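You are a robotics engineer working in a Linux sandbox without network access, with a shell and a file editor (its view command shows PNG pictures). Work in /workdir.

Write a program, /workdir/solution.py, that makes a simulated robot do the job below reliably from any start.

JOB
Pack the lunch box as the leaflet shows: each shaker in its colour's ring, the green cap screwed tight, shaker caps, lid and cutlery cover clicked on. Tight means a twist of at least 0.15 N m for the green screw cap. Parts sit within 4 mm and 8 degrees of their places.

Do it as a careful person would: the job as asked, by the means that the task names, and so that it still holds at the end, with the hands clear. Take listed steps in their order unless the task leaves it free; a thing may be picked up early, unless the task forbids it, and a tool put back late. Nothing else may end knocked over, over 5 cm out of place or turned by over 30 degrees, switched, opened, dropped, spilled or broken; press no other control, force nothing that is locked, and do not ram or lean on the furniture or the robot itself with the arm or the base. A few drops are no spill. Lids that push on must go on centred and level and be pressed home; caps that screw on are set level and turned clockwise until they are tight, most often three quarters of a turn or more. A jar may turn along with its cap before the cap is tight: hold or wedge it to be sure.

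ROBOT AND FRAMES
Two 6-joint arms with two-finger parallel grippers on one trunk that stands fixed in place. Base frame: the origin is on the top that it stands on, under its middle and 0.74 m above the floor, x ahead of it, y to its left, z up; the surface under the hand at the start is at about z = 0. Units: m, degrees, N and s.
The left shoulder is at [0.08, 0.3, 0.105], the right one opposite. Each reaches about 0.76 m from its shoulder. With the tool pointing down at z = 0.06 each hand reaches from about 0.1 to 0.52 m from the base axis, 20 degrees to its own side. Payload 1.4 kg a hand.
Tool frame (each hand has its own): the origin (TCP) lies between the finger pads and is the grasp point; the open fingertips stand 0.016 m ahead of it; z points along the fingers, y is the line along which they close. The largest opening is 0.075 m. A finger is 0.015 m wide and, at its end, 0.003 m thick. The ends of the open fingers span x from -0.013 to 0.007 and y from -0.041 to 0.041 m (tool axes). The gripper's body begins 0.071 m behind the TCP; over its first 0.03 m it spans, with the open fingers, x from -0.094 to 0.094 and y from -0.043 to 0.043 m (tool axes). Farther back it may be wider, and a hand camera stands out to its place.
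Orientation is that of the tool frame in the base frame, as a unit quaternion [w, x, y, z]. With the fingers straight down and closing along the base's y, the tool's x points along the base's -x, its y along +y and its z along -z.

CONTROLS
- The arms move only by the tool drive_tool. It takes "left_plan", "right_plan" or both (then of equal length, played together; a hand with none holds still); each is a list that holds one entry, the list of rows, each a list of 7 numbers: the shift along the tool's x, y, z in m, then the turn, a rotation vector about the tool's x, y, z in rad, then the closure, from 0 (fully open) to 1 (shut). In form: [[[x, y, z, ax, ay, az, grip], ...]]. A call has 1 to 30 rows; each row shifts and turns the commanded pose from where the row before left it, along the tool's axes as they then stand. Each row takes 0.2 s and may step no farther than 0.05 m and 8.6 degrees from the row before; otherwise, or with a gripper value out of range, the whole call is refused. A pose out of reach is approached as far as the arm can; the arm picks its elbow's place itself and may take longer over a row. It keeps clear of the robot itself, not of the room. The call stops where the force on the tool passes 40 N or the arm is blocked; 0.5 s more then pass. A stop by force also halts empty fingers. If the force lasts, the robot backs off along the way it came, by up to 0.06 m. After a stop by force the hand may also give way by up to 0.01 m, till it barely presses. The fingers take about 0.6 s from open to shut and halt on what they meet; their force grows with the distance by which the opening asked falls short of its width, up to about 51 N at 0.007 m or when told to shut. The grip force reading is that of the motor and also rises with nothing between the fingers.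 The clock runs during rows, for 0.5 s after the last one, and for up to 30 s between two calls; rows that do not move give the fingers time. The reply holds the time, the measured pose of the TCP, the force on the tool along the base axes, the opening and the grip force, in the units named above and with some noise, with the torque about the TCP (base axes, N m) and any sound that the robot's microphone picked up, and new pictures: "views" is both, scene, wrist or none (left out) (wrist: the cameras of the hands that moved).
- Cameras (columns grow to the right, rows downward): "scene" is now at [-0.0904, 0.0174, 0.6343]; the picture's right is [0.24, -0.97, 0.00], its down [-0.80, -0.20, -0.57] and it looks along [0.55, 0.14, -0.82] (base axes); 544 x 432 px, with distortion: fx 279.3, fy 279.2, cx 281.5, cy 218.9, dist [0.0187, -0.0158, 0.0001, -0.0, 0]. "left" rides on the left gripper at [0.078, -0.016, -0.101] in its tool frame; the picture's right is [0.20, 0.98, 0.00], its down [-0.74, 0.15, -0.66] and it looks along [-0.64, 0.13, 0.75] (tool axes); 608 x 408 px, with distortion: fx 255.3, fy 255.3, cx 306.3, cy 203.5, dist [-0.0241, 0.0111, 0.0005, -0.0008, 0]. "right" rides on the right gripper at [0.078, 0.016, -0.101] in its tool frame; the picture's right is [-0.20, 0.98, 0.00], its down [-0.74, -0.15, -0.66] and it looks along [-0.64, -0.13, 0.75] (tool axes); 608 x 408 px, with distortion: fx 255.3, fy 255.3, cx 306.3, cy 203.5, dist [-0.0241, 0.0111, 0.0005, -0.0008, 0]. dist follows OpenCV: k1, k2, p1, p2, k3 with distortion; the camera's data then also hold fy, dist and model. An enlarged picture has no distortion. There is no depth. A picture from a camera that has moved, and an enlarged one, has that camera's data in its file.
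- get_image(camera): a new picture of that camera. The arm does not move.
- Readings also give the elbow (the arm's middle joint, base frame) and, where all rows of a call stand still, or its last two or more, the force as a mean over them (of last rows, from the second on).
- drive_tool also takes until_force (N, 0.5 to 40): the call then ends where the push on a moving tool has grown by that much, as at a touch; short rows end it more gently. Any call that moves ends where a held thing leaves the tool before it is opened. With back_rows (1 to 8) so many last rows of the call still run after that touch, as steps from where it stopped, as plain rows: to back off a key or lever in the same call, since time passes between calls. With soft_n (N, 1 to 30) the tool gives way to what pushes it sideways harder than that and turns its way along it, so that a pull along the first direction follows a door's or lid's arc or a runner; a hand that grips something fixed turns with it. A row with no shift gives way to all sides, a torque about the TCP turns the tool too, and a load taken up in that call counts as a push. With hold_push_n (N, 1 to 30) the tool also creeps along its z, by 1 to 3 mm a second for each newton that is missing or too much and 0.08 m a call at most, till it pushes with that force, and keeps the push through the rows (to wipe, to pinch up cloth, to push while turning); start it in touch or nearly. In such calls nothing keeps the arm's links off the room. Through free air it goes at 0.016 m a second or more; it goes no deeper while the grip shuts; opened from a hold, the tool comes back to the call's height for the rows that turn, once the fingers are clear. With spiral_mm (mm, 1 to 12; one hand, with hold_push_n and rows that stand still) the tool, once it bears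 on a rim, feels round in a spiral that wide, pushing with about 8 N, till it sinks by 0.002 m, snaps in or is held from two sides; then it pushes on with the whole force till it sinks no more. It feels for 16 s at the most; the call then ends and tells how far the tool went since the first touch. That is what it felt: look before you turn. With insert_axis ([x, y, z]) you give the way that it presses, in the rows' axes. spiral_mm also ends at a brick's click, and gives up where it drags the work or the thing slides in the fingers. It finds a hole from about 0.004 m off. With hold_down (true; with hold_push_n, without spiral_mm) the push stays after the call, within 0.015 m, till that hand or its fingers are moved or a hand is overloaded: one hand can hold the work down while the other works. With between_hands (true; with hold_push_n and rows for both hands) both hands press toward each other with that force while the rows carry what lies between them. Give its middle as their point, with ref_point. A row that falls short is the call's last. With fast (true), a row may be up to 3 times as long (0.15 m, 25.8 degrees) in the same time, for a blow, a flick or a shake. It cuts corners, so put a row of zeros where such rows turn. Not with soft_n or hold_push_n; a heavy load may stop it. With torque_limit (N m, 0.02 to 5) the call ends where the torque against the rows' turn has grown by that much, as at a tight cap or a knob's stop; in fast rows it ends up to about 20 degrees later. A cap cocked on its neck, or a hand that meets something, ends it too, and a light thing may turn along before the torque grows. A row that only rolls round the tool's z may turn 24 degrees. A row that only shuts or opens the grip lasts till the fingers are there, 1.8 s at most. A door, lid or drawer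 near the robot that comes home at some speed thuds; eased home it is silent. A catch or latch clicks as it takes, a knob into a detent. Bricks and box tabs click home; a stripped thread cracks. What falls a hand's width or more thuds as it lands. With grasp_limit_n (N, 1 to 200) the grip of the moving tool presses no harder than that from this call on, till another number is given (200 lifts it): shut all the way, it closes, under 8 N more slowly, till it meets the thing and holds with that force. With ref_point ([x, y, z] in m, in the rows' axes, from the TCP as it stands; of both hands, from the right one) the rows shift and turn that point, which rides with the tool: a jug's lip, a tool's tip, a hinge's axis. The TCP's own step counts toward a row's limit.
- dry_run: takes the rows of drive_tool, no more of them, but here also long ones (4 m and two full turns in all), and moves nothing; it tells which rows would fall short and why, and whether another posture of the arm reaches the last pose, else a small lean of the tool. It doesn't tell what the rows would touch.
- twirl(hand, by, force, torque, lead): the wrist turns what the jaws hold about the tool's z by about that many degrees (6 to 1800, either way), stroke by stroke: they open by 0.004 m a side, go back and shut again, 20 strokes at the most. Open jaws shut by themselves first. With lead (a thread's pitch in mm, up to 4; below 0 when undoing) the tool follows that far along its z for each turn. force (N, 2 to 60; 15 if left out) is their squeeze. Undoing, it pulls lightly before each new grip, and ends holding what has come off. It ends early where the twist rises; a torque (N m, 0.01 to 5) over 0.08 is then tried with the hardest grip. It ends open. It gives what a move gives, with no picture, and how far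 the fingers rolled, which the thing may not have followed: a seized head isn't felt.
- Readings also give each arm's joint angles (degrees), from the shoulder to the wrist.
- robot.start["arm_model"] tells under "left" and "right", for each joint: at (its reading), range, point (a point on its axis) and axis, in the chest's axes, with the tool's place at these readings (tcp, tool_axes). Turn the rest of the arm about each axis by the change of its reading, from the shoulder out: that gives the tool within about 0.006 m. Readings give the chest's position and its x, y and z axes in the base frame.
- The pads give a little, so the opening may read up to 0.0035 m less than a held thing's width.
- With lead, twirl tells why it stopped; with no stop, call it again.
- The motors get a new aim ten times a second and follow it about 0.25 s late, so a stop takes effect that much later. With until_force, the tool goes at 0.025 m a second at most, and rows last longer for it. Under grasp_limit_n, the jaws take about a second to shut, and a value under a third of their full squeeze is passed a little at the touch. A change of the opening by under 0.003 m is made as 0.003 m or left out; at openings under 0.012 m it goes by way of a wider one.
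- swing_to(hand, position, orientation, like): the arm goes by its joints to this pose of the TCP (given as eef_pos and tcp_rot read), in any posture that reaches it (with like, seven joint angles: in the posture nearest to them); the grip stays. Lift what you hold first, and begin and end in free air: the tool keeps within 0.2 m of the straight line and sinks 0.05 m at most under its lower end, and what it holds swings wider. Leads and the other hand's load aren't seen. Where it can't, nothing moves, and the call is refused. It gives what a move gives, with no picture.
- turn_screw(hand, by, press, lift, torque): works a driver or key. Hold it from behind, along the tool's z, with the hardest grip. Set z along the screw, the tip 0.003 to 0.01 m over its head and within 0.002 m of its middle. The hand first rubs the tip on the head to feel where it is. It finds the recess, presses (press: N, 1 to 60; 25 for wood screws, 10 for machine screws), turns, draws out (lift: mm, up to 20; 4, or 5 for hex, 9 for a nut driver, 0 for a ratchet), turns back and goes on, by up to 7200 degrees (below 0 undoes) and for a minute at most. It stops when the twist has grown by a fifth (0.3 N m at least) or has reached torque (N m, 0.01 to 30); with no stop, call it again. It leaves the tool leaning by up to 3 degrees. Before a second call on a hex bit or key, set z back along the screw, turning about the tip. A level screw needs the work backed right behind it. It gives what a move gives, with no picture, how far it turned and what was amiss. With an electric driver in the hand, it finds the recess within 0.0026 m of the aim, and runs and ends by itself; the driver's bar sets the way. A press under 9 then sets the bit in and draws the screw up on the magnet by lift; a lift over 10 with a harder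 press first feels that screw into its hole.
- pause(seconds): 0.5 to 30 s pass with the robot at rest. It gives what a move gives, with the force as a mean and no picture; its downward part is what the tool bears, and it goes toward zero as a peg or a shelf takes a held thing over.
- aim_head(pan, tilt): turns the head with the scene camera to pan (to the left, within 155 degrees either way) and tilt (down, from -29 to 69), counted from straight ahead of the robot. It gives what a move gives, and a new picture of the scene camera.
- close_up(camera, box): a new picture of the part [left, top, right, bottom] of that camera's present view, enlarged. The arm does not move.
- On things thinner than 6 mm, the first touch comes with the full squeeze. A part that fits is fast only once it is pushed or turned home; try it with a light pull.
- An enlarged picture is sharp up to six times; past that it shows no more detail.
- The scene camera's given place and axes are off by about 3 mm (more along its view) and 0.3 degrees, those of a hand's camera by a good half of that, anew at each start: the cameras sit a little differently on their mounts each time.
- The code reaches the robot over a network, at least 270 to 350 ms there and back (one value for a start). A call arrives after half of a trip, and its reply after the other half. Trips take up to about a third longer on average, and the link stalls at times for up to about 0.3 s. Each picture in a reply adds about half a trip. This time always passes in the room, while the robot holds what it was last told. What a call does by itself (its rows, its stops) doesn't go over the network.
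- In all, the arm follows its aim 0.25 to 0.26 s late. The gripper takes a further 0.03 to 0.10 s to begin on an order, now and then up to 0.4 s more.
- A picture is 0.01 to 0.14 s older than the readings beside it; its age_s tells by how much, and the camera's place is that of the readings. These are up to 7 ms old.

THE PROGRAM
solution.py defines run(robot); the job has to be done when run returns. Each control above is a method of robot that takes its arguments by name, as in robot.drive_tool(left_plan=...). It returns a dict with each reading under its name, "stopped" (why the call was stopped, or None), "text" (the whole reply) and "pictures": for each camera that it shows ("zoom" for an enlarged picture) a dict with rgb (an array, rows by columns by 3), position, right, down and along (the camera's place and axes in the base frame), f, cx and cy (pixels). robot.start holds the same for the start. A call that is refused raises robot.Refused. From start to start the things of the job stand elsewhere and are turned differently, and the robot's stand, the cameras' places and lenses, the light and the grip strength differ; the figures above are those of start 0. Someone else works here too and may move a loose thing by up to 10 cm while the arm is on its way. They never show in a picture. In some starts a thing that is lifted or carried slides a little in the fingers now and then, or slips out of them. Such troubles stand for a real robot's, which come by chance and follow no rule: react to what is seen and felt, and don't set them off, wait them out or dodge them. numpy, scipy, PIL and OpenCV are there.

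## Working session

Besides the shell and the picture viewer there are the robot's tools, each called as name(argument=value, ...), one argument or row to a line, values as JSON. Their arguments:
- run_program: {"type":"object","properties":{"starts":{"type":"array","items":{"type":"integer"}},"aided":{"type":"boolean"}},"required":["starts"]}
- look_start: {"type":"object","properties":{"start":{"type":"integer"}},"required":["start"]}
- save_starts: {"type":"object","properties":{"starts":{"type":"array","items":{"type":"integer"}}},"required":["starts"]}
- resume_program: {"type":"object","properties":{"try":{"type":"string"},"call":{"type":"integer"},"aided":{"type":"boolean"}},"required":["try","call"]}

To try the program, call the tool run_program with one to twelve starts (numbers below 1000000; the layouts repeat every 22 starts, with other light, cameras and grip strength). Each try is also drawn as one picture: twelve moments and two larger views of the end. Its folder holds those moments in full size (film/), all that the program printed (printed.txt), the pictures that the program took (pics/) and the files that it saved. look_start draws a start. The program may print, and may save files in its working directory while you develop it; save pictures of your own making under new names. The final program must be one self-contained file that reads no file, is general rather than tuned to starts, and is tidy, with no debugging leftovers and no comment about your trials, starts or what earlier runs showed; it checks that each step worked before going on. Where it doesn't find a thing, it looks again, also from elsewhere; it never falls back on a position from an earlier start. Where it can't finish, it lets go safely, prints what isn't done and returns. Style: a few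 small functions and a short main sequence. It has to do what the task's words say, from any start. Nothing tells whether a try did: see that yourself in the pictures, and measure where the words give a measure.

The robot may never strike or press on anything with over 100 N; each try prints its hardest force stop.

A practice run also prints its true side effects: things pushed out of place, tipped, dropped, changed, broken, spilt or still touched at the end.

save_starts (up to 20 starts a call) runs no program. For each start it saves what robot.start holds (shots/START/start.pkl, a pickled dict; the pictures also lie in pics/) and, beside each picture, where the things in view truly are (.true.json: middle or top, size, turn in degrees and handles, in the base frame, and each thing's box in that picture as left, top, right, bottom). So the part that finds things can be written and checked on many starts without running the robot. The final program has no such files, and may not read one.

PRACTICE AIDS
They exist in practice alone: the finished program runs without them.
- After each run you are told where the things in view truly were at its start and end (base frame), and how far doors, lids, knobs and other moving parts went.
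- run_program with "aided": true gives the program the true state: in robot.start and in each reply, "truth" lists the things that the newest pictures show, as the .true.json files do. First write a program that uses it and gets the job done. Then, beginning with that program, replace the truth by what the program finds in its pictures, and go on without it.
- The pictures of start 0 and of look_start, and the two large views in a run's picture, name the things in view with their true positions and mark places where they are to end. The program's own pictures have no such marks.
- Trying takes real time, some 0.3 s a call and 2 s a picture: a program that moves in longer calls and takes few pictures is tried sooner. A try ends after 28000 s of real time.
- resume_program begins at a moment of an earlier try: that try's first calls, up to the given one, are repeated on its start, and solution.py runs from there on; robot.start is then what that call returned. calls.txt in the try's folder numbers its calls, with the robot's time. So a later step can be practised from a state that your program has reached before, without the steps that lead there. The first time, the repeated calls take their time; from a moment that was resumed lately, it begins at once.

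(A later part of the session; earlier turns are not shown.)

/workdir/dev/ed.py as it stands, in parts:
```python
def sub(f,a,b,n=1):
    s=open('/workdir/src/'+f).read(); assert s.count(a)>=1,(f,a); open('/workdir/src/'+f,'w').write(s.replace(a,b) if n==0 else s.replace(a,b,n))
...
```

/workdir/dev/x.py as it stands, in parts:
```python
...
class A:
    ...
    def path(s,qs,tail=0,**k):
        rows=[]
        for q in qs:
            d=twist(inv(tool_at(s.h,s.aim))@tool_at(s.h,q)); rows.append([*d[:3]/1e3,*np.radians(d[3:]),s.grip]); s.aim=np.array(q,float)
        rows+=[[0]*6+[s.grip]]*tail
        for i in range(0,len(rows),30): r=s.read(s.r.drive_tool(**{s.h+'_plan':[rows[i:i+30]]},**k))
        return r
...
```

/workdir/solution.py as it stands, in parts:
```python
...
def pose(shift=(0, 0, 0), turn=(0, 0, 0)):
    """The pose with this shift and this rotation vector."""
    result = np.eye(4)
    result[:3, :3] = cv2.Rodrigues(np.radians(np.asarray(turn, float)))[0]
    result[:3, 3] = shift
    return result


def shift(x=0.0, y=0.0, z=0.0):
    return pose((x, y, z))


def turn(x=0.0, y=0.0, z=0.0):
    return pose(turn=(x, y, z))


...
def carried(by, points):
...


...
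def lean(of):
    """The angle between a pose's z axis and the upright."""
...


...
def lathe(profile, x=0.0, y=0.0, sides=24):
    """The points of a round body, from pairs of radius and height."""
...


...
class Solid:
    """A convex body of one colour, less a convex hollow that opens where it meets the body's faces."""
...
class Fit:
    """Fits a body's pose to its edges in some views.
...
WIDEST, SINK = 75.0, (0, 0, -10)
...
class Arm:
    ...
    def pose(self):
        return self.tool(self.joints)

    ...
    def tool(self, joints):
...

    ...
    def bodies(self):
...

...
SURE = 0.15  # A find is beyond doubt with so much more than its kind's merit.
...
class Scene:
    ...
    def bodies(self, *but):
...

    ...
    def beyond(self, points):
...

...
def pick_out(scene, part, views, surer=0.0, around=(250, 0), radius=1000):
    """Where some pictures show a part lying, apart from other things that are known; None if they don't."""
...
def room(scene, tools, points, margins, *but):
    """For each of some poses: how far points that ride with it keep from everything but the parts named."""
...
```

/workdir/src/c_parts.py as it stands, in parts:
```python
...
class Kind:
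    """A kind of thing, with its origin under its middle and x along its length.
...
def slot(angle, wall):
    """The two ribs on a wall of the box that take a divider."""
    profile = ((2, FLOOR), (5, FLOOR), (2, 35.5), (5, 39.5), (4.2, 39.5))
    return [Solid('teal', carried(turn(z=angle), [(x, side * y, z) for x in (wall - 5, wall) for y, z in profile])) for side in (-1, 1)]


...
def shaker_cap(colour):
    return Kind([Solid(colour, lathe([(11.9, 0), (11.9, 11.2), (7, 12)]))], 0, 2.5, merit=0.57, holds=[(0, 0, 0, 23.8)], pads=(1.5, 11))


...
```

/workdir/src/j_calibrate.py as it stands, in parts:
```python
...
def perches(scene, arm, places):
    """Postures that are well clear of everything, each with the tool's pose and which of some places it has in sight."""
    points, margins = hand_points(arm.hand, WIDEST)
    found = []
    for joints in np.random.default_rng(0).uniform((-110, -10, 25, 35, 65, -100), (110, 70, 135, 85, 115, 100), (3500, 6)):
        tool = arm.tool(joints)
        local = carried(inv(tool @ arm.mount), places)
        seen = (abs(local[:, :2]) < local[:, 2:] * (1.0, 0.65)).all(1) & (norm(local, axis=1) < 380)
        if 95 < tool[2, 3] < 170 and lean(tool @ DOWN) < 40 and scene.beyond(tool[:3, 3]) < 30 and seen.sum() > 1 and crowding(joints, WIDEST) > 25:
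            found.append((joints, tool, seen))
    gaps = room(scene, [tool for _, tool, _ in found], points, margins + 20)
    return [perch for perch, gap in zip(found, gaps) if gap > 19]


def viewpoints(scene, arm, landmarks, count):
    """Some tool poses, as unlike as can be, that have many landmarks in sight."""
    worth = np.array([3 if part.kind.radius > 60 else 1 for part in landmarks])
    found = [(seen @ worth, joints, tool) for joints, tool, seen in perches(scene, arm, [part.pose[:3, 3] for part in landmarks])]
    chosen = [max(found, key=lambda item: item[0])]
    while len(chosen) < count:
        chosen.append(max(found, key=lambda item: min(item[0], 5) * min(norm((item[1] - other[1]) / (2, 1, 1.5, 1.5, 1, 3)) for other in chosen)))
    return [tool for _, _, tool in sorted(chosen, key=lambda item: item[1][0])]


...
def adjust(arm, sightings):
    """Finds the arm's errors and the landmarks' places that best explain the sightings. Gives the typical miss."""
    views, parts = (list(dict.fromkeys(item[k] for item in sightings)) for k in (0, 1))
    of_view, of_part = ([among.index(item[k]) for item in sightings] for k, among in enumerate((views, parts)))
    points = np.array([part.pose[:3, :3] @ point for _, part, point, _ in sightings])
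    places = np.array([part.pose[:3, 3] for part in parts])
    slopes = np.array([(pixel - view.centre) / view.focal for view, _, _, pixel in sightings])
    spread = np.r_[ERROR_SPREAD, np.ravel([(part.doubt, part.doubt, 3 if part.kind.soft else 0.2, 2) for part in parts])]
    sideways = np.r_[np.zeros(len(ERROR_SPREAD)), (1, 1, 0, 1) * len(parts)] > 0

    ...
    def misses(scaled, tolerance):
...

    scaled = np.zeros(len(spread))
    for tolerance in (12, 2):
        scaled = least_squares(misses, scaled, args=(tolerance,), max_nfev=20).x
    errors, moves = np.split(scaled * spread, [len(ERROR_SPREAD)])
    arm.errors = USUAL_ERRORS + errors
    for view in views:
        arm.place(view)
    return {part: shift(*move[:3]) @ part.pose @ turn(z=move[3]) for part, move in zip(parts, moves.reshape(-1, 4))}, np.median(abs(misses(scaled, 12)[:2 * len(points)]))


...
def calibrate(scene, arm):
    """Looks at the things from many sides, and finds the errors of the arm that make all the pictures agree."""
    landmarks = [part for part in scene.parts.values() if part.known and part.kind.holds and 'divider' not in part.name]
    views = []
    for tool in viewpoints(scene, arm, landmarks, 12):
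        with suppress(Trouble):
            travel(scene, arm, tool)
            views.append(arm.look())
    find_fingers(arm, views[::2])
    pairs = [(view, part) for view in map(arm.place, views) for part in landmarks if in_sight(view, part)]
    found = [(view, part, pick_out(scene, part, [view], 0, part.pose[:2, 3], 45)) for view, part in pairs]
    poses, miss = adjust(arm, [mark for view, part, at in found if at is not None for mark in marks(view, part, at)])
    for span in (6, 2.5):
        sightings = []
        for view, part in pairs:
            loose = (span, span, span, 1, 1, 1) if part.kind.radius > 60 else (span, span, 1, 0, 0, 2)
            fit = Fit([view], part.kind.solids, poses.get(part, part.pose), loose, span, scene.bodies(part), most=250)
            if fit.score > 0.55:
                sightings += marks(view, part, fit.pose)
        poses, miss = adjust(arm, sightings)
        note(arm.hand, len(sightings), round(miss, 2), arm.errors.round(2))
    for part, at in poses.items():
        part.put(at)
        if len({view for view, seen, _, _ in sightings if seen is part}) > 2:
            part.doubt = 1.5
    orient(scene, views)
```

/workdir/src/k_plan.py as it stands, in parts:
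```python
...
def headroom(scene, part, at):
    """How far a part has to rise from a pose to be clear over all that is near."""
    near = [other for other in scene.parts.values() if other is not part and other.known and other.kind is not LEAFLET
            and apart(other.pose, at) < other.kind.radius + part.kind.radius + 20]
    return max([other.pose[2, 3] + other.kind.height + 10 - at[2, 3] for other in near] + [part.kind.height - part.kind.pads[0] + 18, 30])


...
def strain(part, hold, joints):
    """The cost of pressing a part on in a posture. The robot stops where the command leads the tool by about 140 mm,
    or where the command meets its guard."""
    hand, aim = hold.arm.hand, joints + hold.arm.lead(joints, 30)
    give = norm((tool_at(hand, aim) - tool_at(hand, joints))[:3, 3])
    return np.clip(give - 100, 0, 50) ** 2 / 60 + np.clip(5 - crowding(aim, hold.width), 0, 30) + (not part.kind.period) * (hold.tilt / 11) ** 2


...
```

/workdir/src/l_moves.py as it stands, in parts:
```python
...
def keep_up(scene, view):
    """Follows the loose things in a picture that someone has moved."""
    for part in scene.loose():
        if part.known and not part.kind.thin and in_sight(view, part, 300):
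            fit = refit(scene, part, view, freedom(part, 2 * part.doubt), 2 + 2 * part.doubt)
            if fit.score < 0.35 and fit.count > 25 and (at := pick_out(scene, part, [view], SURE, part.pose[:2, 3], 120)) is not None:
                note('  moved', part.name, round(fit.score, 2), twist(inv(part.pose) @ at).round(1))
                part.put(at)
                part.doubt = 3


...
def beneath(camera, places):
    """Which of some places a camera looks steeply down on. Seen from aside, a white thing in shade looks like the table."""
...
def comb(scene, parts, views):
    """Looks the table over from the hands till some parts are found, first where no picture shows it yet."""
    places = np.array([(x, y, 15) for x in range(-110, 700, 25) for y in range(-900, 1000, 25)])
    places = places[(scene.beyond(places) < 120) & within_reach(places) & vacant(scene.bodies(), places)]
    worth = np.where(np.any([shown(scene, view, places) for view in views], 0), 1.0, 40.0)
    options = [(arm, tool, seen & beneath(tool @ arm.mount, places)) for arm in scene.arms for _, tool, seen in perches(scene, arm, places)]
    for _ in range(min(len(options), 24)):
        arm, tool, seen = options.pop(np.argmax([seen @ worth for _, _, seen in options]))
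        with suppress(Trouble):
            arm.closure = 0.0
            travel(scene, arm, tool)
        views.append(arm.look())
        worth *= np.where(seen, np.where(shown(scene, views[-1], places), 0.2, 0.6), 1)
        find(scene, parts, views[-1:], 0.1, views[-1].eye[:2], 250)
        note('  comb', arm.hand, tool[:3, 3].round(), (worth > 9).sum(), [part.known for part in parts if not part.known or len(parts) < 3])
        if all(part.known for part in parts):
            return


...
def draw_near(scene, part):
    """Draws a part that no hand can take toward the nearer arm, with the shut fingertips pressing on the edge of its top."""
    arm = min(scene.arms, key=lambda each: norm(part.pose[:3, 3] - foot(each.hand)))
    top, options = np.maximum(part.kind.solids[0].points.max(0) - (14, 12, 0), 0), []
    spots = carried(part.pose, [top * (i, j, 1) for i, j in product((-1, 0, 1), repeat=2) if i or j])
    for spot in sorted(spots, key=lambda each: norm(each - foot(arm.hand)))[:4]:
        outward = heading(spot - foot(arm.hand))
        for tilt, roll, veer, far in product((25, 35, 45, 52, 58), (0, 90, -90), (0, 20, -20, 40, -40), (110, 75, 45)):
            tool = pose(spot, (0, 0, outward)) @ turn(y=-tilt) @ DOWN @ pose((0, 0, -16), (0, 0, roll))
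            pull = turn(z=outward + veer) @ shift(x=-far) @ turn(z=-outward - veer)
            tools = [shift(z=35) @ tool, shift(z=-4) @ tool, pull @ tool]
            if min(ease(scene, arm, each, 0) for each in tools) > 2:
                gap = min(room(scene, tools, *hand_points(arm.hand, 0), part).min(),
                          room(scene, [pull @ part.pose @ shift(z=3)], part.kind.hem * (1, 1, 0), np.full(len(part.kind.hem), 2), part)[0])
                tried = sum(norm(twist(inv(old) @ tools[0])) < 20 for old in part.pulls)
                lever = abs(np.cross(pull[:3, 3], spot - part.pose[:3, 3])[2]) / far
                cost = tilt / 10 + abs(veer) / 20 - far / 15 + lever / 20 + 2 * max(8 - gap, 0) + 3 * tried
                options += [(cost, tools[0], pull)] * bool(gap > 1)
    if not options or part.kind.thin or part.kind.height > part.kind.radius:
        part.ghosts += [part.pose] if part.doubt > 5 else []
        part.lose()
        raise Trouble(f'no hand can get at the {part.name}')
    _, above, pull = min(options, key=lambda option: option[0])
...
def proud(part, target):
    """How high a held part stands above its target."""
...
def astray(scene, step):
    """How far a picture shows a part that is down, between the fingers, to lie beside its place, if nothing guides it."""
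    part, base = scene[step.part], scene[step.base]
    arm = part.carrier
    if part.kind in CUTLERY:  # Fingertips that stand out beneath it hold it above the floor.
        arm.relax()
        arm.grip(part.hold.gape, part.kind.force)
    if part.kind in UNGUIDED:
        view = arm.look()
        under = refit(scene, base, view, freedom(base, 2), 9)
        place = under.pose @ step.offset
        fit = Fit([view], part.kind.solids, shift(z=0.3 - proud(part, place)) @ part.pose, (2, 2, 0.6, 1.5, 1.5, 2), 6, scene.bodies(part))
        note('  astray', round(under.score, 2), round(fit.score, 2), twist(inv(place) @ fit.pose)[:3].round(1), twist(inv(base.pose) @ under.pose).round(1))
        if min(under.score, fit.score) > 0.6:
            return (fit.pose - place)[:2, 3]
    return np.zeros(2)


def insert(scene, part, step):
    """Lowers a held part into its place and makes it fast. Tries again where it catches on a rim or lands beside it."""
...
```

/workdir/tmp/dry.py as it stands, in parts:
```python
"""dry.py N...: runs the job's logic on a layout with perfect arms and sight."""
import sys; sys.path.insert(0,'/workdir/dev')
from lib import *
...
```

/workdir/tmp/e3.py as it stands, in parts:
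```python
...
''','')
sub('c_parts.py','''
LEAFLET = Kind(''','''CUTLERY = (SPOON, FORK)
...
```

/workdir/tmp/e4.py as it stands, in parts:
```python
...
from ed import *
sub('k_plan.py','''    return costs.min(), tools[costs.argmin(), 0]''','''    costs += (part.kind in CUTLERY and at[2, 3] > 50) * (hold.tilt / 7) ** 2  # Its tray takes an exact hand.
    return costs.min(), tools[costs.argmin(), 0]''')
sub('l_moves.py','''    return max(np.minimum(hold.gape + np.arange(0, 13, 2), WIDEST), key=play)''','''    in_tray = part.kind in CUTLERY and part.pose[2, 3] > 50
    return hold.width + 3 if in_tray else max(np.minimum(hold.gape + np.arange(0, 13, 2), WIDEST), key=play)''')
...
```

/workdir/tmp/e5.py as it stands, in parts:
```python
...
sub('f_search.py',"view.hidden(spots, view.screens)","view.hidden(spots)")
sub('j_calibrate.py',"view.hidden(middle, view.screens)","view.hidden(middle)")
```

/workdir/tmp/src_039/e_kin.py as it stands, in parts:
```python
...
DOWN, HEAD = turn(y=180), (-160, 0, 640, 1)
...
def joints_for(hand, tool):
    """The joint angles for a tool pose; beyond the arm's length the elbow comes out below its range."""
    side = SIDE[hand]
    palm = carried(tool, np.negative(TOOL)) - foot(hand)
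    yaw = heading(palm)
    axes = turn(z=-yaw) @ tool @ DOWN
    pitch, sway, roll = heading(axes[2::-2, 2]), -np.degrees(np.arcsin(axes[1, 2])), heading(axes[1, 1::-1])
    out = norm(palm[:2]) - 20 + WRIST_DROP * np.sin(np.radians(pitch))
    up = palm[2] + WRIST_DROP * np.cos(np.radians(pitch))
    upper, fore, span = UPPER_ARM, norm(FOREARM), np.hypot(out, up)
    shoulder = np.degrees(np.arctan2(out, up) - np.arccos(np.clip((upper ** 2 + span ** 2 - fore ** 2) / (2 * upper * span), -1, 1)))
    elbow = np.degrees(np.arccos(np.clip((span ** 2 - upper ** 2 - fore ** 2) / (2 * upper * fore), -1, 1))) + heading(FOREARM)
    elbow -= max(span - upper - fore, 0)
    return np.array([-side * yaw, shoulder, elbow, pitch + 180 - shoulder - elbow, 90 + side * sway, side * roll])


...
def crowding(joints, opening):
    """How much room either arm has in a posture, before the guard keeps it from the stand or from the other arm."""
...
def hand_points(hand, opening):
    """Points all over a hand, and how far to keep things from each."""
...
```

```bash
cd /workdir && cat > tmp/e1.py <<'EOF'
import sys; sys.path.insert(0,'/workdir/dev')
from ed import sub
sub('c_parts.py',"""    return [Solid('teal', carried(turn(z=angle), [(x, side * y, z) for x in (wall - 5, wall) for y, z in profile])) for side in (-1, 1)]""",
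"""    ribs = ([(x, side * y, z) for x in (wall - 5, wall) for y, z in profile] for side in (-1, 1))
    return [Solid('teal', carried(turn(z=angle), rib)) for rib in ribs]""")
sub('c_parts.py',"""    return Kind([Solid(colour, lathe([(11.9, 0), (11.9, 11.2), (7, 12)]))], 0, 2.5, merit=0.57, holds=[(0, 0, 0, 23.8)], pads=(1.5, 11))""",
"""    body = Solid(colour, lathe([(11.9, 0), (11.9, 11.2), (7, 12)]))
    return Kind([body], 0, 2.5, merit=0.57, holds=[(0, 0, 0, 23.8)], pads=(1.5, 11))""")
sub('e_kin.py',"""    shoulder = np.degrees(np.arctan2(out, up) - np.arccos(np.clip((upper ** 2 + span ** 2 - fore ** 2) / (2 * upper * span), -1, 1)))
""","""    splay = np.arccos(np.clip((upper ** 2 + span ** 2 - fore ** 2) / (2 * upper * span), -1, 1))
    shoulder = np.degrees(np.arctan2(out, up) - splay)
""")
sub('j_calibrate.py',"""        if 95 < tool[2, 3] < 170 and lean(tool @ DOWN) < 40 and scene.beyond(tool[:3, 3]) < 30 and seen.sum() > 1 and crowding(joints, WIDEST) > 25:
""","""        over_table = 95 < tool[2, 3] < 170 and lean(tool @ DOWN) < 40 and scene.beyond(tool[:3, 3]) < 30
        if over_table and seen.sum() > 1 and crowding(joints, WIDEST) > 25:
""")
sub('j_calibrate.py',"""    worth = np.array([3 if part.kind.radius > 60 else 1 for part in landmarks])
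""","""    def novelty(joints):
        return min(norm((joints - other) / (2, 1, 1.5, 1.5, 1, 3)) for _, other, _ in chosen)

    worth = np.array([3 if part.kind.radius > 60 else 1 for part in landmarks])
""")
sub('j_calibrate.py',"""min(item[0], 5) * min(norm((item[1] - other[1]) / (2, 1, 1.5, 1.5, 1, 3)) for other in chosen)))""","""min(item[0], 5) * novelty(item[1])))""")
sub('j_calibrate.py',""", np.median(abs(misses(scaled, 12)[:2 * len(points)]))""","")
sub('j_calibrate.py',"""best explain the sightings. Gives the typical miss.""","""best explain the sightings. Gives the landmarks' poses.""")
sub('j_calibrate.py',"""poses, miss = adjust(""","""poses = adjust(""",0)
sub('j_calibrate.py',"""len(sightings), round(miss, 2), arm""","""len(sightings), 0, arm""")
sub('k_plan.py',"""    return max([other.pose[2, 3] + other.kind.height + 10 - at[2, 3] for other in near] + [part.kind.height - part.kind.pads[0] + 18, 30])""",
"""    tops = [other.pose[2, 3] + other.kind.height + 10 - at[2, 3] for other in near]
    return max(*tops, part.kind.height - part.kind.pads[0] + 18, 30)""")
sub('k_plan.py',"""    return np.clip(give - 100, 0, 50) ** 2 / 60 + np.clip(5 - crowding(aim, hold.width), 0, 30) + (not part.kind.period) * (hold.tilt / 11) ** 2""",
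"""    slanting = (not part.kind.period) * (hold.tilt / 11) ** 2
    return np.clip(give - 100, 0, 50) ** 2 / 60 + np.clip(5 - crowding(aim, hold.width), 0, 30) + slanting""")
sub('l_moves.py',"""            if fit.score < 0.35 and fit.count > 25 and (at := pick_out(scene, part, [view], SURE, part.pose[:2, 3], 120)) is not None:
""","""            gone = fit.score < 0.35 and fit.count > 25
            if gone and (at := pick_out(scene, part, [view], SURE, part.pose[:2, 3], 120)) is not None:
""")
sub('l_moves.py',"""    options = [(arm, tool, seen & beneath(tool @ arm.mount, places)) for arm in scene.arms for _, tool, seen in perches(scene, arm, places)]""",
"""    options = [(arm, tool, seen & beneath(tool @ arm.mount, places))
               for arm in scene.arms for _, tool, seen in perches(scene, arm, places)]""")
sub('l_moves.py',"""                gap = min(room(scene, tools, *hand_points(arm.hand, 0), part).min(),
                          room(scene, [pull @ part.pose @ shift(z=3)], part.kind.hem * (1, 1, 0), np.full(len(part.kind.hem), 2), part)[0])
""","""                gap = min(room(scene, tools, *hand_points(arm.hand, 0), part).min(),
                          room(scene, [pull @ part.pose @ shift(z=3)], sole, np.full(len(sole), 2), part)[0])
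""")
sub('l_moves.py',"""    top, options = np.maximum(part.kind.solids[0].points.max(0) - (14, 12, 0), 0), []
""","""    top, sole, options = np.maximum(part.kind.solids[0].points.max(0) - (14, 12, 0), 0), part.kind.hem * (1, 1, 0), []
""")
sub('l_moves.py',"""        fit = Fit([view], part.kind.solids, shift(z=0.3 - proud(part, place)) @ part.pose, (2, 2, 0.6, 1.5, 1.5, 2), 6, scene.bodies(part))
""","""        guess = shift(z=0.3 - proud(part, place)) @ part.pose
        fit = Fit([view], part.kind.solids, guess, (2, 2, 0.6, 1.5, 1.5, 2), 6, scene.bodies(part))
""")
EOF
python3 tmp/e1.py && python3 dev/build.py && python3 tmp/lint.py && cp solution.py tmp/solution_049.py && cat tmp/dry.py | head -40; cat dev/build.py
```

```text
2190 lines
unused local rest scene
unused local click scene
unused local screw scene
[]
"""dry.py N...: runs the job's logic on a layout with perfect arms and sight."""
import sys; sys.path.insert(0,'/workdir/dev')
from lib import *
import lib,re
G=lib.__dict__
class Fake:
    Refused=KeyError
    n=0; last={'left_grasp_force':0,'right_grasp_force':0,'left_contact_force':0,'right_contact_force':0}
    def __init__(s,st): s.start=pickle.load(open('shots/0/start.pkl','rb'))
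    def mark(s,*a): pass
def layout(st):
    if os.path.exists('tmp/layout%d.pkl'%st): return pickle.load(open('tmp/layout%d.pkl'%st,'rb'))
    f=[f for f in sorted(glob.glob('runs/*_start%d/ck_calibrated.pkl'%st))][-1]
    return {n:p['offset'] for n,p in pickle.load(open(f,'rb'))['parts'].items() if p.get('found',True)}
def follow(s,path):
    s.robot.n+=1; s.aim=s.goal=s.joints=path[-1]
    if min(slack(j) for j in path)<-1.5: out.append("!range")
    if min(crowding(j,s.gape) for j in path)<-8: out.append('!crowd %.0f'%min(crowding(j,s.gape) for j in path))
    s.snapped|=s.push>15; s.clench=3; s.torque=.4
    if s.closure<1: s.opening=75*(1-s.closure)
def grip(s,opening,force=200):
    s.robot.n+=1; s.closure=1-opening/75; s.opening=opening or getattr(s,'wanted',0); s.clench=3
Arm.follow,Arm.grip=follow,grip
def look(s,points=None): s.robot.n+=1
Arm.look=look
_take=take
def take(scene,part,hold): hold.arm.wanted=hold.width; _take(scene,part,hold)
G.update(astray=lambda *a:np.zeros(2),take=take,locate=lambda *a:0,keep_up=lambda *a:0,check_hold=lambda *a:1,sight_along=lambda *a:1,verify=lambda *a:0,inspect=lambda *a:0,seek=lambda *a:0)
def pr(*a):
    if not a: return
    t=' '.join(map(str,a))
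    if a[0]=='plan': out.append('| %s %.0f %s%s%s'%(a[1].replace(' divider','D').replace('frittata ','F').replace('tomato ','T').replace(' shaker',''),a[2],a[3] and a[3][0][0],a[3] and a[3][1],'' if a[4] is None else '*'))
    elif a[0]=='Trouble:' or 'Not done' in t or a[0] in('room','draw'): out.append('!!'+t)
    elif 'blur' in t and V: out.append('b%s'%a[2])
    elif 'side view' in t and V: out.append('>%s'%a[1])
G['print']=G['note']=pr
V='-v' in sys.argv
def make(st):
    scene=Scene(Fake(st))
    for n,o in layout(st).items():
"""Joins src into one self-contained solution.py without the development notes."""
import glob,re,sys
parts=[]
for f in sorted(glob.glob('/workdir/src/*.py')):
    parts.append(''.join(l for l in open(f) if not re.match(r'\s*(note\(|scene\.robot\.(keep|mark)\()',l)).strip('\n'))
s='\n\n\n'.join(parts)+'\n'; compile(s,'solution.py','exec')
assert not re.search(r'note\(|robot\.(last|n\b|keep|mark)|open\(',s)
open(sys.argv[1] if len(sys.argv)>1 else '/workdir/solution.py','w').write(s); print(len(s.splitlines()),'lines')
```

```bash
cd /workdir && timeout 400 python3 tmp/dry.py 0 5 20 2>&1 | cut -c1-500
```

```text
0 [305. 249. -97.] 22s 580 calls | longD 2 l12.0 | shortD 6 l24.0 | F1 4 l0.0 | F2 14 r-12.0* | F2 4 l0.0 | ice pack 12 r0.0* | ice pack 4 l0.0 | T1 6 r24.0 | T2 9 r35.0 | T3 2 l0.0 | pepper 2 l0.0 | salt 0 l0.0 | pot 2 l0.0 | black cap 9 r0.0* | black cap 1 l0.0 | white cap 0 l0.0 | green cap 1 l0.0 | lid 0 l0.0 | spoon 19 l0.0 | fork 18 l0.0 | cover 18 l45.0* | cover 0 l0.0
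5 [241. 205. 177.] 24s 550 calls !!room [-12.  36.  -0.   0.  -0.  50.] [81.  0.] left 0 | longD 3 l0.0 | shortD 8 l0.0 | F1 10 l24.0 | F2 4 l0.0 | ice pack 12 r0.0* | ice pack 4 l0.0 | T1 1 r12.0 | T2 1 l0.0 | T3 1 r12.0 | pepper 2 l0.0 | salt 0 l0.0 | pot 2 r12.0 | black cap 14 r35.0* | black cap 1 l0.0 | white cap 2 r12.0 | green cap 1 l0.0 | lid 0 l0.0 | spoon 18 l0.0 | fork 18 l0.0 | cover 1 l12.0
20 [ 251.  580. -161.] 28s 603 calls | longD 2 l12.0 | shortD 6 l24.0 | F1 13 l35.0 | F2 4 l0.0 | ice pack 4 l0.0 | T1 1 l0.0 | T2 7 l11.87 | T3 1 l0.0 | pepper 1 l0.0 | salt 15 l-24.0* | salt 0 l0.0 | pot 2 l12.0 | black cap 0 l0.0 | white cap 1 l0.0 | green cap 8 l24.0 !!draw -0.454905584361073 [-81.  25.  86.  43.  90.   0.] [132. 739.  75.] [-83. -72.] | lid 1 l0.0 | spoon 35 l35.0* | spoon 18 l0.0 | fork 32 l35.0* | fork 18 l0.0 !!draw -1.6921704486169817 [-61.  57.  51.  26.  87.  87.] [43
```

run_program(
  starts=[300,301,302,303,304,305,306,307,308,309,310,311],
  aided=false,
)

```text
start 300: the program ran to its end; ended at 1913 s after 890 calls; force stops 0; side effects: none; picture: runs/049_start300/film.png
truly, at the start (base frame, m): lunch box middle [0.251, 0.389, 0.021], turned -170.0 degrees; long divider middle [0.476, 0.361, 0.024], turned -92.0 degrees; short divider middle [0.432, 0.363, 0.024], turned -92.0 degrees; ice pack middle [0.244, 0.103, 0.018], turned -14.0 degrees; frittata square middle [0.161, 0.193, 0.015], turned -117.0 degrees; frittata square middle [0.422, 0.028, 0.019], turned 175.0 degrees; orange tomato middle [0.584, 0.02, 0.012], turned 90.0 degrees; orange tomato middle [0.291, -0.035, 0.012], turned 178.0 degrees; orange tomato middle [0.442, 0.134, 0.012], turned 8.0 degrees; dressing pot middle [0.075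, 0.143, 0.022], turned -81.0 degrees; salt shaker middle [0.251, 0.027, 0.022], turned 155.0 degrees; pepper shaker middle [0.501, -0.02, 0.022], turned 151.0 degrees; travel fork middle [0.395, 0.579, 0.016], turned -98.0 degrees; travel spoon middle [0.448, 0.572, 0.016], turned -98.0 degrees; green screw cap middle [0.343, 0.241, 0.008], turned 146.0 degrees; white shaker cap middle [0.255, 0.206, 0.006], turned -10.0 degrees
truly, at the end (base frame, m): lunch box middle [0.262, 0.401, 0.021], turned 131.0 degrees; travel fork middle [0.271, 0.409, 0.063], turned 131.0 degrees; travel spoon middle [0.251, 0.391, 0.063], turned 130.0 degrees; lunch box lid middle [0.262, 0.401, 0.054], turned 131.0 degrees; cutlery cover middle [0.262, 0.401, 0.077], turned 131.0 degrees; serving platter middle [0.365, -0.49, 0.008], turned -90.0 degrees; cutlery rest middle [0.422, 0.578, 0.006], turned -98.0 degrees
Trouble: the frittata 2 does not go into its place
The lunch box is packed.

start 301: the program ran to its end; ended at 1755 s after 848 calls; force stops 0; side effects: none; picture: runs/049_start301/film.png
truly, at the start (base frame, m): lunch box middle [0.298, 0.319, 0.021], turned -82.0 degrees; long divider middle [0.491, 0.242, 0.024], turned -93.0 degrees; short divider middle [0.447, 0.245, 0.024], turned -93.0 degrees; ice pack middle [0.32, 0.004, 0.018], turned -75.0 degrees; frittata square middle [0.603, -0.12, 0.015], turned 100.0 degrees; frittata square middle [0.567, -0.044, 0.015], turned 22.0 degrees; orange tomato middle [0.353, -0.137, 0.012], turned 180.0 degrees; orange tomato middle [0.376, -0.091, 0.012], turned -96.0 degrees; orange tomato middle [0.312, -0.087, 0.012], turned 95.0 degrees; dressing pot middle [0.222, -0.022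, 0.022], turned 72.0 degrees; salt shaker middle [0.213, 0.159, 0.022], turned 77.0 degrees; pepper shaker middle [0.297, 0.143, 0.022], turned -42.0 degrees; travel fork middle [0.368, 0.538, 0.016], turned -95.0 degrees; travel spoon middle [0.421, 0.534, 0.016], turned -95.0 degrees; green screw cap middle [0.139, 0.146, 0.008], turned 147.0 degrees; white shaker cap middle [0.188, -0.11, 0.006], turned 150.0 degrees
truly, at the end (base frame, m): lunch box middle [0.295, 0.322, 0.021], turned -82.0 degrees; travel fork middle [0.281, 0.321, 0.063], turned -82.0 degrees; travel spoon middle [0.308, 0.323, 0.063], turned -82.0 degrees; lunch box lid middle [0.295, 0.322, 0.054], turned -82.0 degrees; cutlery cover middle [0.295, 0.322, 0.077], turned -82.0 degrees; frittata wedge middle [0.272, -0.38, 0.025], turned 0.0 degrees; cutlery rest middle [0.395, 0.539, 0.006], turned -95.0 degrees; frittata wedge middle [0.272, -0.3, 0.025], turned 0.0 degrees
The lunch box is packed.

start 302: the program ran to its end; ended at 1897 s after 911 calls; force stops 0; side effects: none; picture: runs/049_start302/film.png
truly, at the start (base frame, m): lunch box middle [0.201, 0.517, 0.021], turned -90.0 degrees; long divider middle [0.369, 0.505, 0.024], turned -90.0 degrees; short divider middle [0.325, 0.505, 0.024], turned -90.0 degrees; ice pack middle [0.205, 0.255, 0.018], turned 4.0 degrees; frittata square middle [0.423, 0.111, 0.015], turned 38.0 degrees; frittata square middle [0.204, 0.17, 0.015], turned 155.0 degrees; orange tomato middle [0.309, 0.356, 0.012], turned 144.0 degrees; orange tomato middle [0.472, 0.286, 0.012], turned 107.0 degrees; orange tomato middle [0.288, 0.209, 0.018], turned 68.0 degrees; salt shaker middle [-0.044, 0.152, 0.022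], turned -130.0 degrees; pepper shaker middle [0.013, 0.45, 0.022], turned 163.0 degrees; travel fork middle [0.268, 0.735, 0.016], turned -105.0 degrees; travel spoon middle [0.319, 0.722, 0.016], turned -105.0 degrees; green screw cap middle [-0.039, 0.259, 0.008], turned -74.0 degrees; white shaker cap middle [-0.045, 0.422, 0.006], turned 89.0 degrees; black shaker cap middle [0.115, 0.161, 0.006], turned -20.0 degrees
truly, at the end (base frame, m): lunch box middle [0.201, 0.515, 0.021], turned -90.0 degrees; travel fork middle [0.188, 0.514, 0.063], turned -90.0 degrees; travel spoon middle [0.214, 0.512, 0.063], turned -91.0 degrees; lunch box lid middle [0.201, 0.515, 0.054], turned 90.0 degrees; cutlery cover middle [0.201, 0.515, 0.077], turned 90.0 degrees; divider holder middle [0.347, 0.505, 0.009], turned -90.0 degrees; cutlery rest middle [0.294, 0.731, 0.006], turned -105.0 degrees; serving platter middle [0.265, -0.34, 0.008], turned -90.0 degrees
Trouble: the left hand cannot get there with the pot
Trouble: the left arm was stopped: out of reach
Trouble: the left arm was stopped: out of reach
Trouble: the left arm was stopped: out of reach
Trouble: the left arm was stopped: out of reach
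The lunch box is packed.

start 303: the program ran to its end; ended at 1827 s after 867 calls; force stops 0; side effects: none; picture: runs/049_start303/film.png
truly, at the start (base frame, m): lunch box middle [0.301, 0.306, 0.021], turned -88.0 degrees; long divider middle [0.479, 0.322, 0.024], turned -102.0 degrees; short divider middle [0.436, 0.331, 0.024], turned -102.0 degrees; ice pack middle [0.136, 0.162, 0.018], turned 180.0 degrees; frittata square middle [0.431, 0.159, 0.019], turned 36.0 degrees; frittata square middle [0.567, 0.01, 0.015], turned 27.0 degrees; orange tomato middle [0.454, 0.053, 0.012], turned -82.0 degrees; orange tomato middle [0.414, -0.036, 0.012], turned 23.0 degrees; orange tomato middle [0.298, -0.058, 0.012], turned -88.0 degrees; dressing pot middle [0.281, 0.114, 0.022], turned -131.0 degrees; salt shaker middle [0.133, -0.076, 0.022], turned -55.0 degrees; pepper shaker middle [0.27, 0.009, 0.022], turned -27.0 degrees; travel fork middle [0.427, 0.54, 0.016], turned -92.0 degrees; travel spoon middle [0.479, 0.538, 0.016], turned -92.0 degrees; white shaker cap middle [0.63, 0.024, 0.006], turned -155.0 degrees; black shaker cap middle [0.202, 0.014, 0.006], turned 26.0 degrees
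truly, at the end (base frame, m): lunch box middle [0.301, 0.308, 0.021], turned -88.0 degrees; travel fork middle [0.287, 0.307, 0.063], turned -88.0 degrees; travel spoon middle [0.314, 0.308, 0.063], turned -88.0 degrees; lunch box lid middle [0.301, 0.308, 0.054], turned -88.0 degrees; cutlery cover middle [0.301, 0.308, 0.077], turned -88.0 degrees; serving platter middle [0.365, -0.54, 0.008], turned -90.0 degrees; frittata wedge middle [0.272, -0.33, 0.025], turned 0.0 degrees; tomato dish middle [0.24, -0.815, 0.005], turned -90.0 degrees
truly, parts that move: green gift box right inner wall turns from 90 (shut) to 0 (open) degrees: 0 at the start, 0 to 0 on the way, 0 at the end
Trouble: the left hand cannot get there with the frittata 1
The lunch box is packed.

start 304: the program ran to its end; ended at 1867 s after 856 calls; force stops 0; side effects: none; picture: runs/049_start304/film.png
truly, at the start (base frame, m): lunch box middle [0.295, 0.193, 0.021], turned -92.0 degrees; long divider middle [0.489, 0.166, 0.024], turned -82.0 degrees; short divider middle [0.446, 0.16, 0.024], turned -82.0 degrees; ice pack middle [0.069, 0.138, 0.018], turned 163.0 degrees; frittata square middle [0.462, -0.159, 0.021], turned -57.0 degrees; frittata square middle [0.396, 0.026, 0.015], turned -103.0 degrees; orange tomato middle [0.074, -0.066, 0.012], turned 169.0 degrees; orange tomato middle [0.339, -0.24, 0.012], turned -149.0 degrees; orange tomato middle [0.392, -0.168, 0.018], turned -160.0 degrees; dressing pot middle [0.294, -0.132, 0.022], turned -131.0 degrees; salt shaker middle [0.178, -0.065, 0.022], turned -109.0 degrees; pepper shaker middle [0.098, -0.129, 0.022], turned -171.0 degrees; travel fork middle [0.415, 0.422, 0.016],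 turned -95.0 degrees; travel spoon middle [0.468, 0.418, 0.016], turned -95.0 degrees; green screw cap middle [0.182, -0.207, 0.008], turned -3.0 degrees; white shaker cap middle [0.464, -0.25, 0.006], turned -19.0 degrees
truly, at the end (base frame, m): lunch box middle [0.293, 0.196, 0.021], turned -92.0 degrees; travel fork middle [0.28, 0.198, 0.063], turned -92.0 degrees; travel spoon middle [0.308, 0.196, 0.063], turned -92.0 degrees; lunch box lid middle [0.293, 0.196, 0.054], turned -92.0 degrees; cutlery cover middle [0.293, 0.196, 0.077], turned -92.0 degrees; frittata wedge middle [0.272, -0.48, 0.025], turned 0.0 degrees; frittata wedge middle [0.272, -0.4, 0.025], turned 0.0 degrees; frittata wedge middle [0.404, -0.48, 0.025], turned 180.0 degrees; frittata board middle [0.338, -0.4, 0.006], turned -90.0 degrees; frittata wedge middle [0.272, -0.32, 0.025], turned 0.0 degrees; serving platter middle [0.365, -0.69, 0.008], turned -90.0 degrees; pepper tin middle [0.16, 0.845, 0.009], turned 4.0 degrees; frittata wedge middle [0.404, -0.4, 0.025], turned 180.0 degrees
The lunch box is packed.

start 305: the program ran to its end; ended at 1984 s after 876 calls; force stops 0; side effects: none; picture: runs/049_start305/film.png
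truly, at the start (base frame, m): lunch box middle [0.31, 0.164, 0.021], turned -84.0 degrees; long divider middle [0.487, 0.118, 0.024], turned -94.0 degrees; short divider middle [0.443, 0.121, 0.024], turned -94.0 degrees; ice pack middle [0.251, -0.02, 0.018], turned -86.0 degrees; frittata square middle [0.444, -0.24, 0.015], turned -13.0 degrees; frittata square middle [0.418, -0.133, 0.021], turned -24.0 degrees; orange tomato middle [0.212, -0.101, 0.012], turned -89.0 degrees; orange tomato middle [0.616, -0.157, 0.012], turned 74.0 degrees; orange tomato middle [0.157, -0.056, 0.012], turned 95.0 degrees; dressing pot middle [0.165, 0.094, 0.022], turned -169.0 degrees; salt shaker middle [0.33, 0.009, 0.022], turned -83.0 degrees; pepper shaker middle [0.188, -0.269, 0.022], turned 17.0 degrees; travel fork middle [0.402, 0.424, 0.016], turned -98.0 degrees; travel spoon middle [0.455, 0.417, 0.016], turned -98.0 degrees; green screw cap middle [0.132, 0.028, 0.008], turned 17.0 degrees; white shaker cap middle [0.277, -0.109, 0.006], turned 126.0 degrees
truly, at the end (base frame, m): lunch box middle [0.307, 0.163, 0.021], turned -85.0 degrees; travel fork middle [0.294, 0.162, 0.063], turned -85.0 degrees; travel spoon middle [0.32, 0.164, 0.063], turned -85.0 degrees; lunch box lid middle [0.307, 0.163, 0.054], turned -85.0 degrees; cutlery cover middle [0.307, 0.163, 0.077], turned 95.0 degrees; frittata wedge middle [0.272, -0.48, 0.025], turned 0.0 degrees; frittata wedge middle [0.272, -0.4, 0.025], turned 0.0 degrees; frittata wedge middle [0.404, -0.48, 0.025], turned 180.0 degrees; frittata board middle [0.338, -0.4, 0.006], turned -90.0 degrees; frittata wedge middle [0.272, -0.32, 0.025], turned 0.0 degrees; serving platter middle [0.365, -0.69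, 0.008], turned -90.0 degrees; pepper tin middle [0.16, 0.845, 0.009], turned 4.0 degrees; frittata wedge middle [0.404, -0.4, 0.025], turned 180.0 degrees
The lunch box is packed.

start 306: the program ran to its end; ended at 2036 s after 1015 calls; force stops 0; side effects: none; picture: runs/049_start306/film.png
truly, at the start (base frame, m): lunch box middle [0.253, 0.581, 0.021], turned -160.0 degrees; long divider middle [0.485, 0.44, 0.024], turned -94.0 degrees; short divider middle [0.441, 0.443, 0.024], turned -94.0 degrees; ice pack middle [0.291, 0.218, 0.018], turned 177.0 degrees; frittata square middle [0.569, 0.203, 0.015], turned -160.0 degrees; frittata square middle [0.157, 0.219, 0.015], turned -65.0 degrees; orange tomato middle [0.329, 0.375, 0.012], turned -101.0 degrees; orange tomato middle [0.509, 0.138, 0.018], turned 83.0 degrees; orange tomato middle [0.398, 0.05, 0.012], turned -51.0 degrees; dressing pot middle [0.288, 0.093, 0.022], turned 121.0 degrees; salt shaker middle [0.096, 0.421, 0.022], turned -27.0 degrees; pepper shaker middle [0.384, 0.326, 0.022], turned -154.0 degrees; travel fork middle [0.426, 0.695, 0.016], turned -97.0 degrees; travel spoon middle [0.479, 0.689, 0.016], turned -97.0 degrees; green screw cap middle [0.564, 0.089, 0.008], turned 98.0 degrees; white shaker cap middle [0.163, 0.442, 0.006], turned 108.0 degrees
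truly, at the end (base frame, m): lunch box middle [0.233, 0.556, 0.021], turned -179.0 degrees; travel fork middle [0.234, 0.569, 0.063], turned -180.0 degrees; travel spoon middle [0.234, 0.541, 0.063], turned 180.0 degrees; lunch box lid middle [0.233, 0.556, 0.054], turned 0.0 degrees; cutlery cover middle [0.233, 0.556, 0.077], turned 1.0 degrees
Trouble: the left arm was stopped: out of reach
The lunch box is packed.

start 307: the program ran to its end; ended at 2091 s after 969 calls; force stops 0; side effects: none; picture: runs/049_start307/film.png
truly, at the start (base frame, m): lunch box middle [0.305, 0.381, 0.021], turned -93.0 degrees; long divider middle [0.475, 0.369, 0.024], turned -86.0 degrees; short divider middle [0.432, 0.366, 0.024], turned -86.0 degrees; ice pack middle [0.152, 0.161, 0.018], turned 49.0 degrees; frittata square middle [0.241, 0.104, 0.015], turned -106.0 degrees; frittata square middle [0.406, 0.194, 0.021], turned 110.0 degrees; orange tomato middle [0.297, 0.097, 0.012], turned 109.0 degrees; orange tomato middle [0.323, 0.039, 0.012], turned -83.0 degrees; orange tomato middle [0.573, 0.091, 0.012], turned -64.0 degrees; dressing pot middle [0.111, 0.417, 0.022], turned 144.0 degrees; salt shaker middle [0.309, 0.176, 0.022], turned -22.0 degrees; pepper shaker middle [0.084, 0.046, 0.022], turned -99.0 degrees; travel fork middle [0.435, 0.576, 0.016], turned -89.0 degrees; travel spoon middle [0.488, 0.577, 0.016], turned -89.0 degrees; green screw cap middle [0.258, -0.008, 0.008], turned 0.0 degrees; white shaker cap middle [0.518, -0.057, 0.006], turned -59.0 degrees
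truly, at the end (base frame, m): lunch box middle [0.301, 0.379, 0.021], turned -93.0 degrees; travel fork middle [0.289, 0.379, 0.063], turned -93.0 degrees; travel spoon middle [0.315, 0.379, 0.063], turned -93.0 degrees; lunch box lid middle [0.301, 0.379, 0.054], turned 87.0 degrees; cutlery cover middle [0.301, 0.379, 0.077], turned 87.0 degrees; tomato dish middle [0.24, -0.765, 0.005], turned -90.0 degrees; serving platter middle [0.365, -0.49, 0.008], turned -90.0 degrees; frittata wedge middle [0.272, -0.28, 0.025], turned 0.0 degrees
The lunch box is packed.

start 308: the program ran to its end; ended at 2038 s after 940 calls; force stops 0; side effects: none; picture: runs/049_start308/film.png
truly, at the start (base frame, m): lunch box middle [0.305, 0.249, 0.021], turned -97.0 degrees; long divider middle [0.486, 0.246, 0.024], turned -85.0 degrees; short divider middle [0.442, 0.242, 0.024], turned -85.0 degrees; ice pack middle [0.428, -0.124, 0.018], turned -92.0 degrees; frittata square middle [0.173, 0.139, 0.015], turned 85.0 degrees; frittata square middle [0.542, -0.154, 0.015], turned -13.0 degrees; orange tomato middle [0.558, -0.073, 0.012], turned -99.0 degrees; orange tomato middle [0.595, -0.019, 0.012], turned -143.0 degrees; orange tomato middle [0.414, 0.068, 0.018], turned 116.0 degrees; dressing pot middle [0.128, -0.135, 0.022], turned -170.0 degrees; salt shaker middle [0.121, 0.18, 0.022], turned -119.0 degrees; pepper shaker middle [0.278, 0.008, 0.022], turned 177.0 degrees; travel fork middle [0.421, 0.471, 0.016], turned -118.0 degrees; travel spoon middle [0.468, 0.446, 0.016], turned -118.0 degrees; green screw cap middle [0.248, -0.052, 0.008], turned 171.0 degrees; white shaker cap middle [0.099, 0.098, 0.006], turned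 -153.0 degrees
truly, at the end (base frame, m): lunch box middle [0.305, 0.25, 0.021], turned -97.0 degrees; travel fork middle [0.291, 0.252, 0.063], turned -98.0 degrees; travel spoon middle [0.318, 0.25, 0.063], turned -98.0 degrees; lunch box lid middle [0.305, 0.25, 0.054], turned 83.0 degrees; cutlery cover middle [0.305, 0.25, 0.077], turned -97.0 degrees; frittata wedge middle [0.272, -0.38, 0.025], turned 0.0 degrees; frittata wedge middle [0.272, -0.3, 0.025], turned 0.0 degrees; frittata wedge middle [0.404, -0.38, 0.025], turned 180.0 degrees
The lunch box is packed.

start 309: the program ran to its end; ended at 1795 s after 831 calls; force stops 0; side effects: none; picture: runs/049_start309/film.png
truly, at the start (base frame, m): lunch box middle [0.306, 0.266, 0.021], turned -87.0 degrees; long divider middle [0.487, 0.261, 0.024], turned -100.0 degrees; short divider middle [0.443, 0.268, 0.024], turned -100.0 degrees; ice pack middle [0.302, -0.003, 0.018], turned -110.0 degrees; frittata square middle [0.251, 0.101, 0.015], turned 41.0 degrees; frittata square middle [0.355, -0.144, 0.015], turned -114.0 degrees; orange tomato middle [0.418, 0.142, 0.012], turned -32.0 degrees; orange tomato middle [0.484, 0.101, 0.018], turned -19.0 degrees; orange tomato middle [0.375, -0.027, 0.018], turned -167.0 degrees; dressing pot middle [0.086, 0.125, 0.022], turned 34.0 degrees; salt shaker middle [0.285, -0.127, 0.022], turned 106.0 degrees; pepper shaker middle [0.183, 0.112, 0.022], turned -82.0 degrees; travel fork middle [0.411, 0.468, 0.016], turned -91.0 degrees; travel spoon middle [0.464, 0.467, 0.016], turned -91.0 degrees; green screw cap middle [0.135, -0.139, 0.008], turned 99.0 degrees; white shaker cap middle [0.539, -0.104, 0.006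], turned -162.0 degrees
truly, at the end (base frame, m): lunch box middle [0.305, 0.27, 0.021], turned -87.0 degrees; travel fork middle [0.292, 0.268, 0.063], turned -87.0 degrees; travel spoon middle [0.318, 0.269, 0.063], turned -87.0 degrees; lunch box lid middle [0.305, 0.27, 0.054], turned -87.0 degrees; cutlery cover middle [0.305, 0.27, 0.077], turned 93.0 degrees; frittata wedge middle [0.272, -0.38, 0.025], turned 0.0 degrees; serving platter middle [0.365, -0.59, 0.008], turned -90.0 degrees; frittata wedge middle [0.272, -0.3, 0.025], turned 0.0 degrees; frittata wedge middle [0.404, -0.38, 0.025], turned 180.0 degrees
The lunch box is packed.

start 310: the program ran to its end; ended at 1764 s after 841 calls; force stops 0; side effects: none; picture: runs/049_start310/film.png
truly, at the start (base frame, m): lunch box middle [0.235, 0.328, 0.021], turned 179.0 degrees; long divider middle [0.453, 0.25, 0.024], turned -94.0 degrees; short divider middle [0.409, 0.253, 0.024], turned -94.0 degrees; ice pack middle [0.256, 0.108, 0.018], turned -172.0 degrees; frittata square middle [0.41, 0.077, 0.021], turned 55.0 degrees; frittata square middle [0.448, -0.128, 0.015], turned -24.0 degrees; orange tomato middle [0.301, -0.075, 0.012], turned 170.0 degrees; orange tomato middle [0.41, -0.034, 0.018], turned 26.0 degrees; orange tomato middle [0.228, -0.035, 0.012], turned -118.0 degrees; dressing pot middle [0.104, -0.038, 0.022], turned -5.0 degrees; salt shaker middle [0.18, 0.171, 0.022], turned 127.0 degrees; pepper shaker middle [0.335, 0.188, 0.022], turned -166.0 degrees; travel fork middle [0.374, 0.486, 0.016], turned -54.0 degrees; travel spoon middle [0.416, 0.517, 0.016], turned -54.0 degrees; green screw cap middle [0.304, 0.027, 0.008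], turned -95.0 degrees; white shaker cap middle [0.09, 0.139, 0.006], turned 111.0 degrees
truly, at the end (base frame, m): lunch box middle [0.28, 0.35, 0.021], turned -84.0 degrees; travel fork middle [0.266, 0.348, 0.063], turned -85.0 degrees; travel spoon middle [0.292, 0.35, 0.063], turned -85.0 degrees; lunch box lid middle [0.28, 0.35, 0.054], turned -84.0 degrees; cutlery cover middle [0.28, 0.35, 0.077], turned 96.0 degrees; frittata wedge middle [0.272, -0.38, 0.025], turned 0.0 degrees; serving platter middle [0.365, -0.59, 0.008], turned -90.0 degrees; frittata wedge middle [0.272, -0.3, 0.025], turned 0.0 degrees; cutlery rest middle [0.394, 0.504, 0.006], turned -54.0 degrees; frittata wedge middle [0.404, -0.38, 0.025], turned 180.0 degrees
The lunch box is packed.

start 311: the program ran to its end; ended at 1931 s after 926 calls; force stops 0; side effects: none; picture: runs/049_start311/film.png
truly, at the start (base frame, m): lunch box middle [0.219, 0.464, 0.021], turned -167.0 degrees; long divider middle [0.471, 0.482, 0.024], turned -107.0 degrees; short divider middle [0.428, 0.495, 0.024], turned -107.0 degrees; ice pack middle [0.284, 0.17, 0.018], turned -4.0 degrees; frittata square middle [0.312, 0.263, 0.015], turned -162.0 degrees; frittata square middle [0.408, 0.111, 0.015], turned 111.0 degrees; orange tomato middle [0.62, 0.237, 0.012], turned 167.0 degrees; orange tomato middle [0.394, 0.047, 0.012], turned 168.0 degrees; orange tomato middle [0.26, 0.099, 0.012], turned -144.0 degrees; dressing pot middle [0.171, 0.191, 0.022], turned 12.0 degrees; salt shaker middle [0.337, 0.332, 0.022], turned -86.0 degrees; pepper shaker middle [0.593, 0.096, 0.022], turned -176.0 degrees; travel fork middle [0.44, 0.699, 0.016],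 turned -74.0 degrees; travel spoon middle [0.491, 0.714, 0.016], turned -74.0 degrees; green screw cap middle [0.165, 0.274, 0.008], turned 176.0 degrees; white shaker cap middle [0.193, 0.044, 0.006], turned 159.0 degrees
truly, at the end (base frame, m): lunch box middle [0.219, 0.483, 0.021], turned 164.0 degrees; travel fork middle [0.223, 0.495, 0.063], turned 163.0 degrees; travel spoon middle [0.214, 0.47, 0.063], turned 163.0 degrees; lunch box lid middle [0.219, 0.483, 0.054], turned -16.0 degrees; cutlery cover middle [0.219, 0.483, 0.077], turned 164.0 degrees; tomato dish middle [0.24, -0.665, 0.005], turned -90.0 degrees; serving platter middle [0.365, -0.39, 0.008], turned -90.0 degrees
The lunch box is packed.
```

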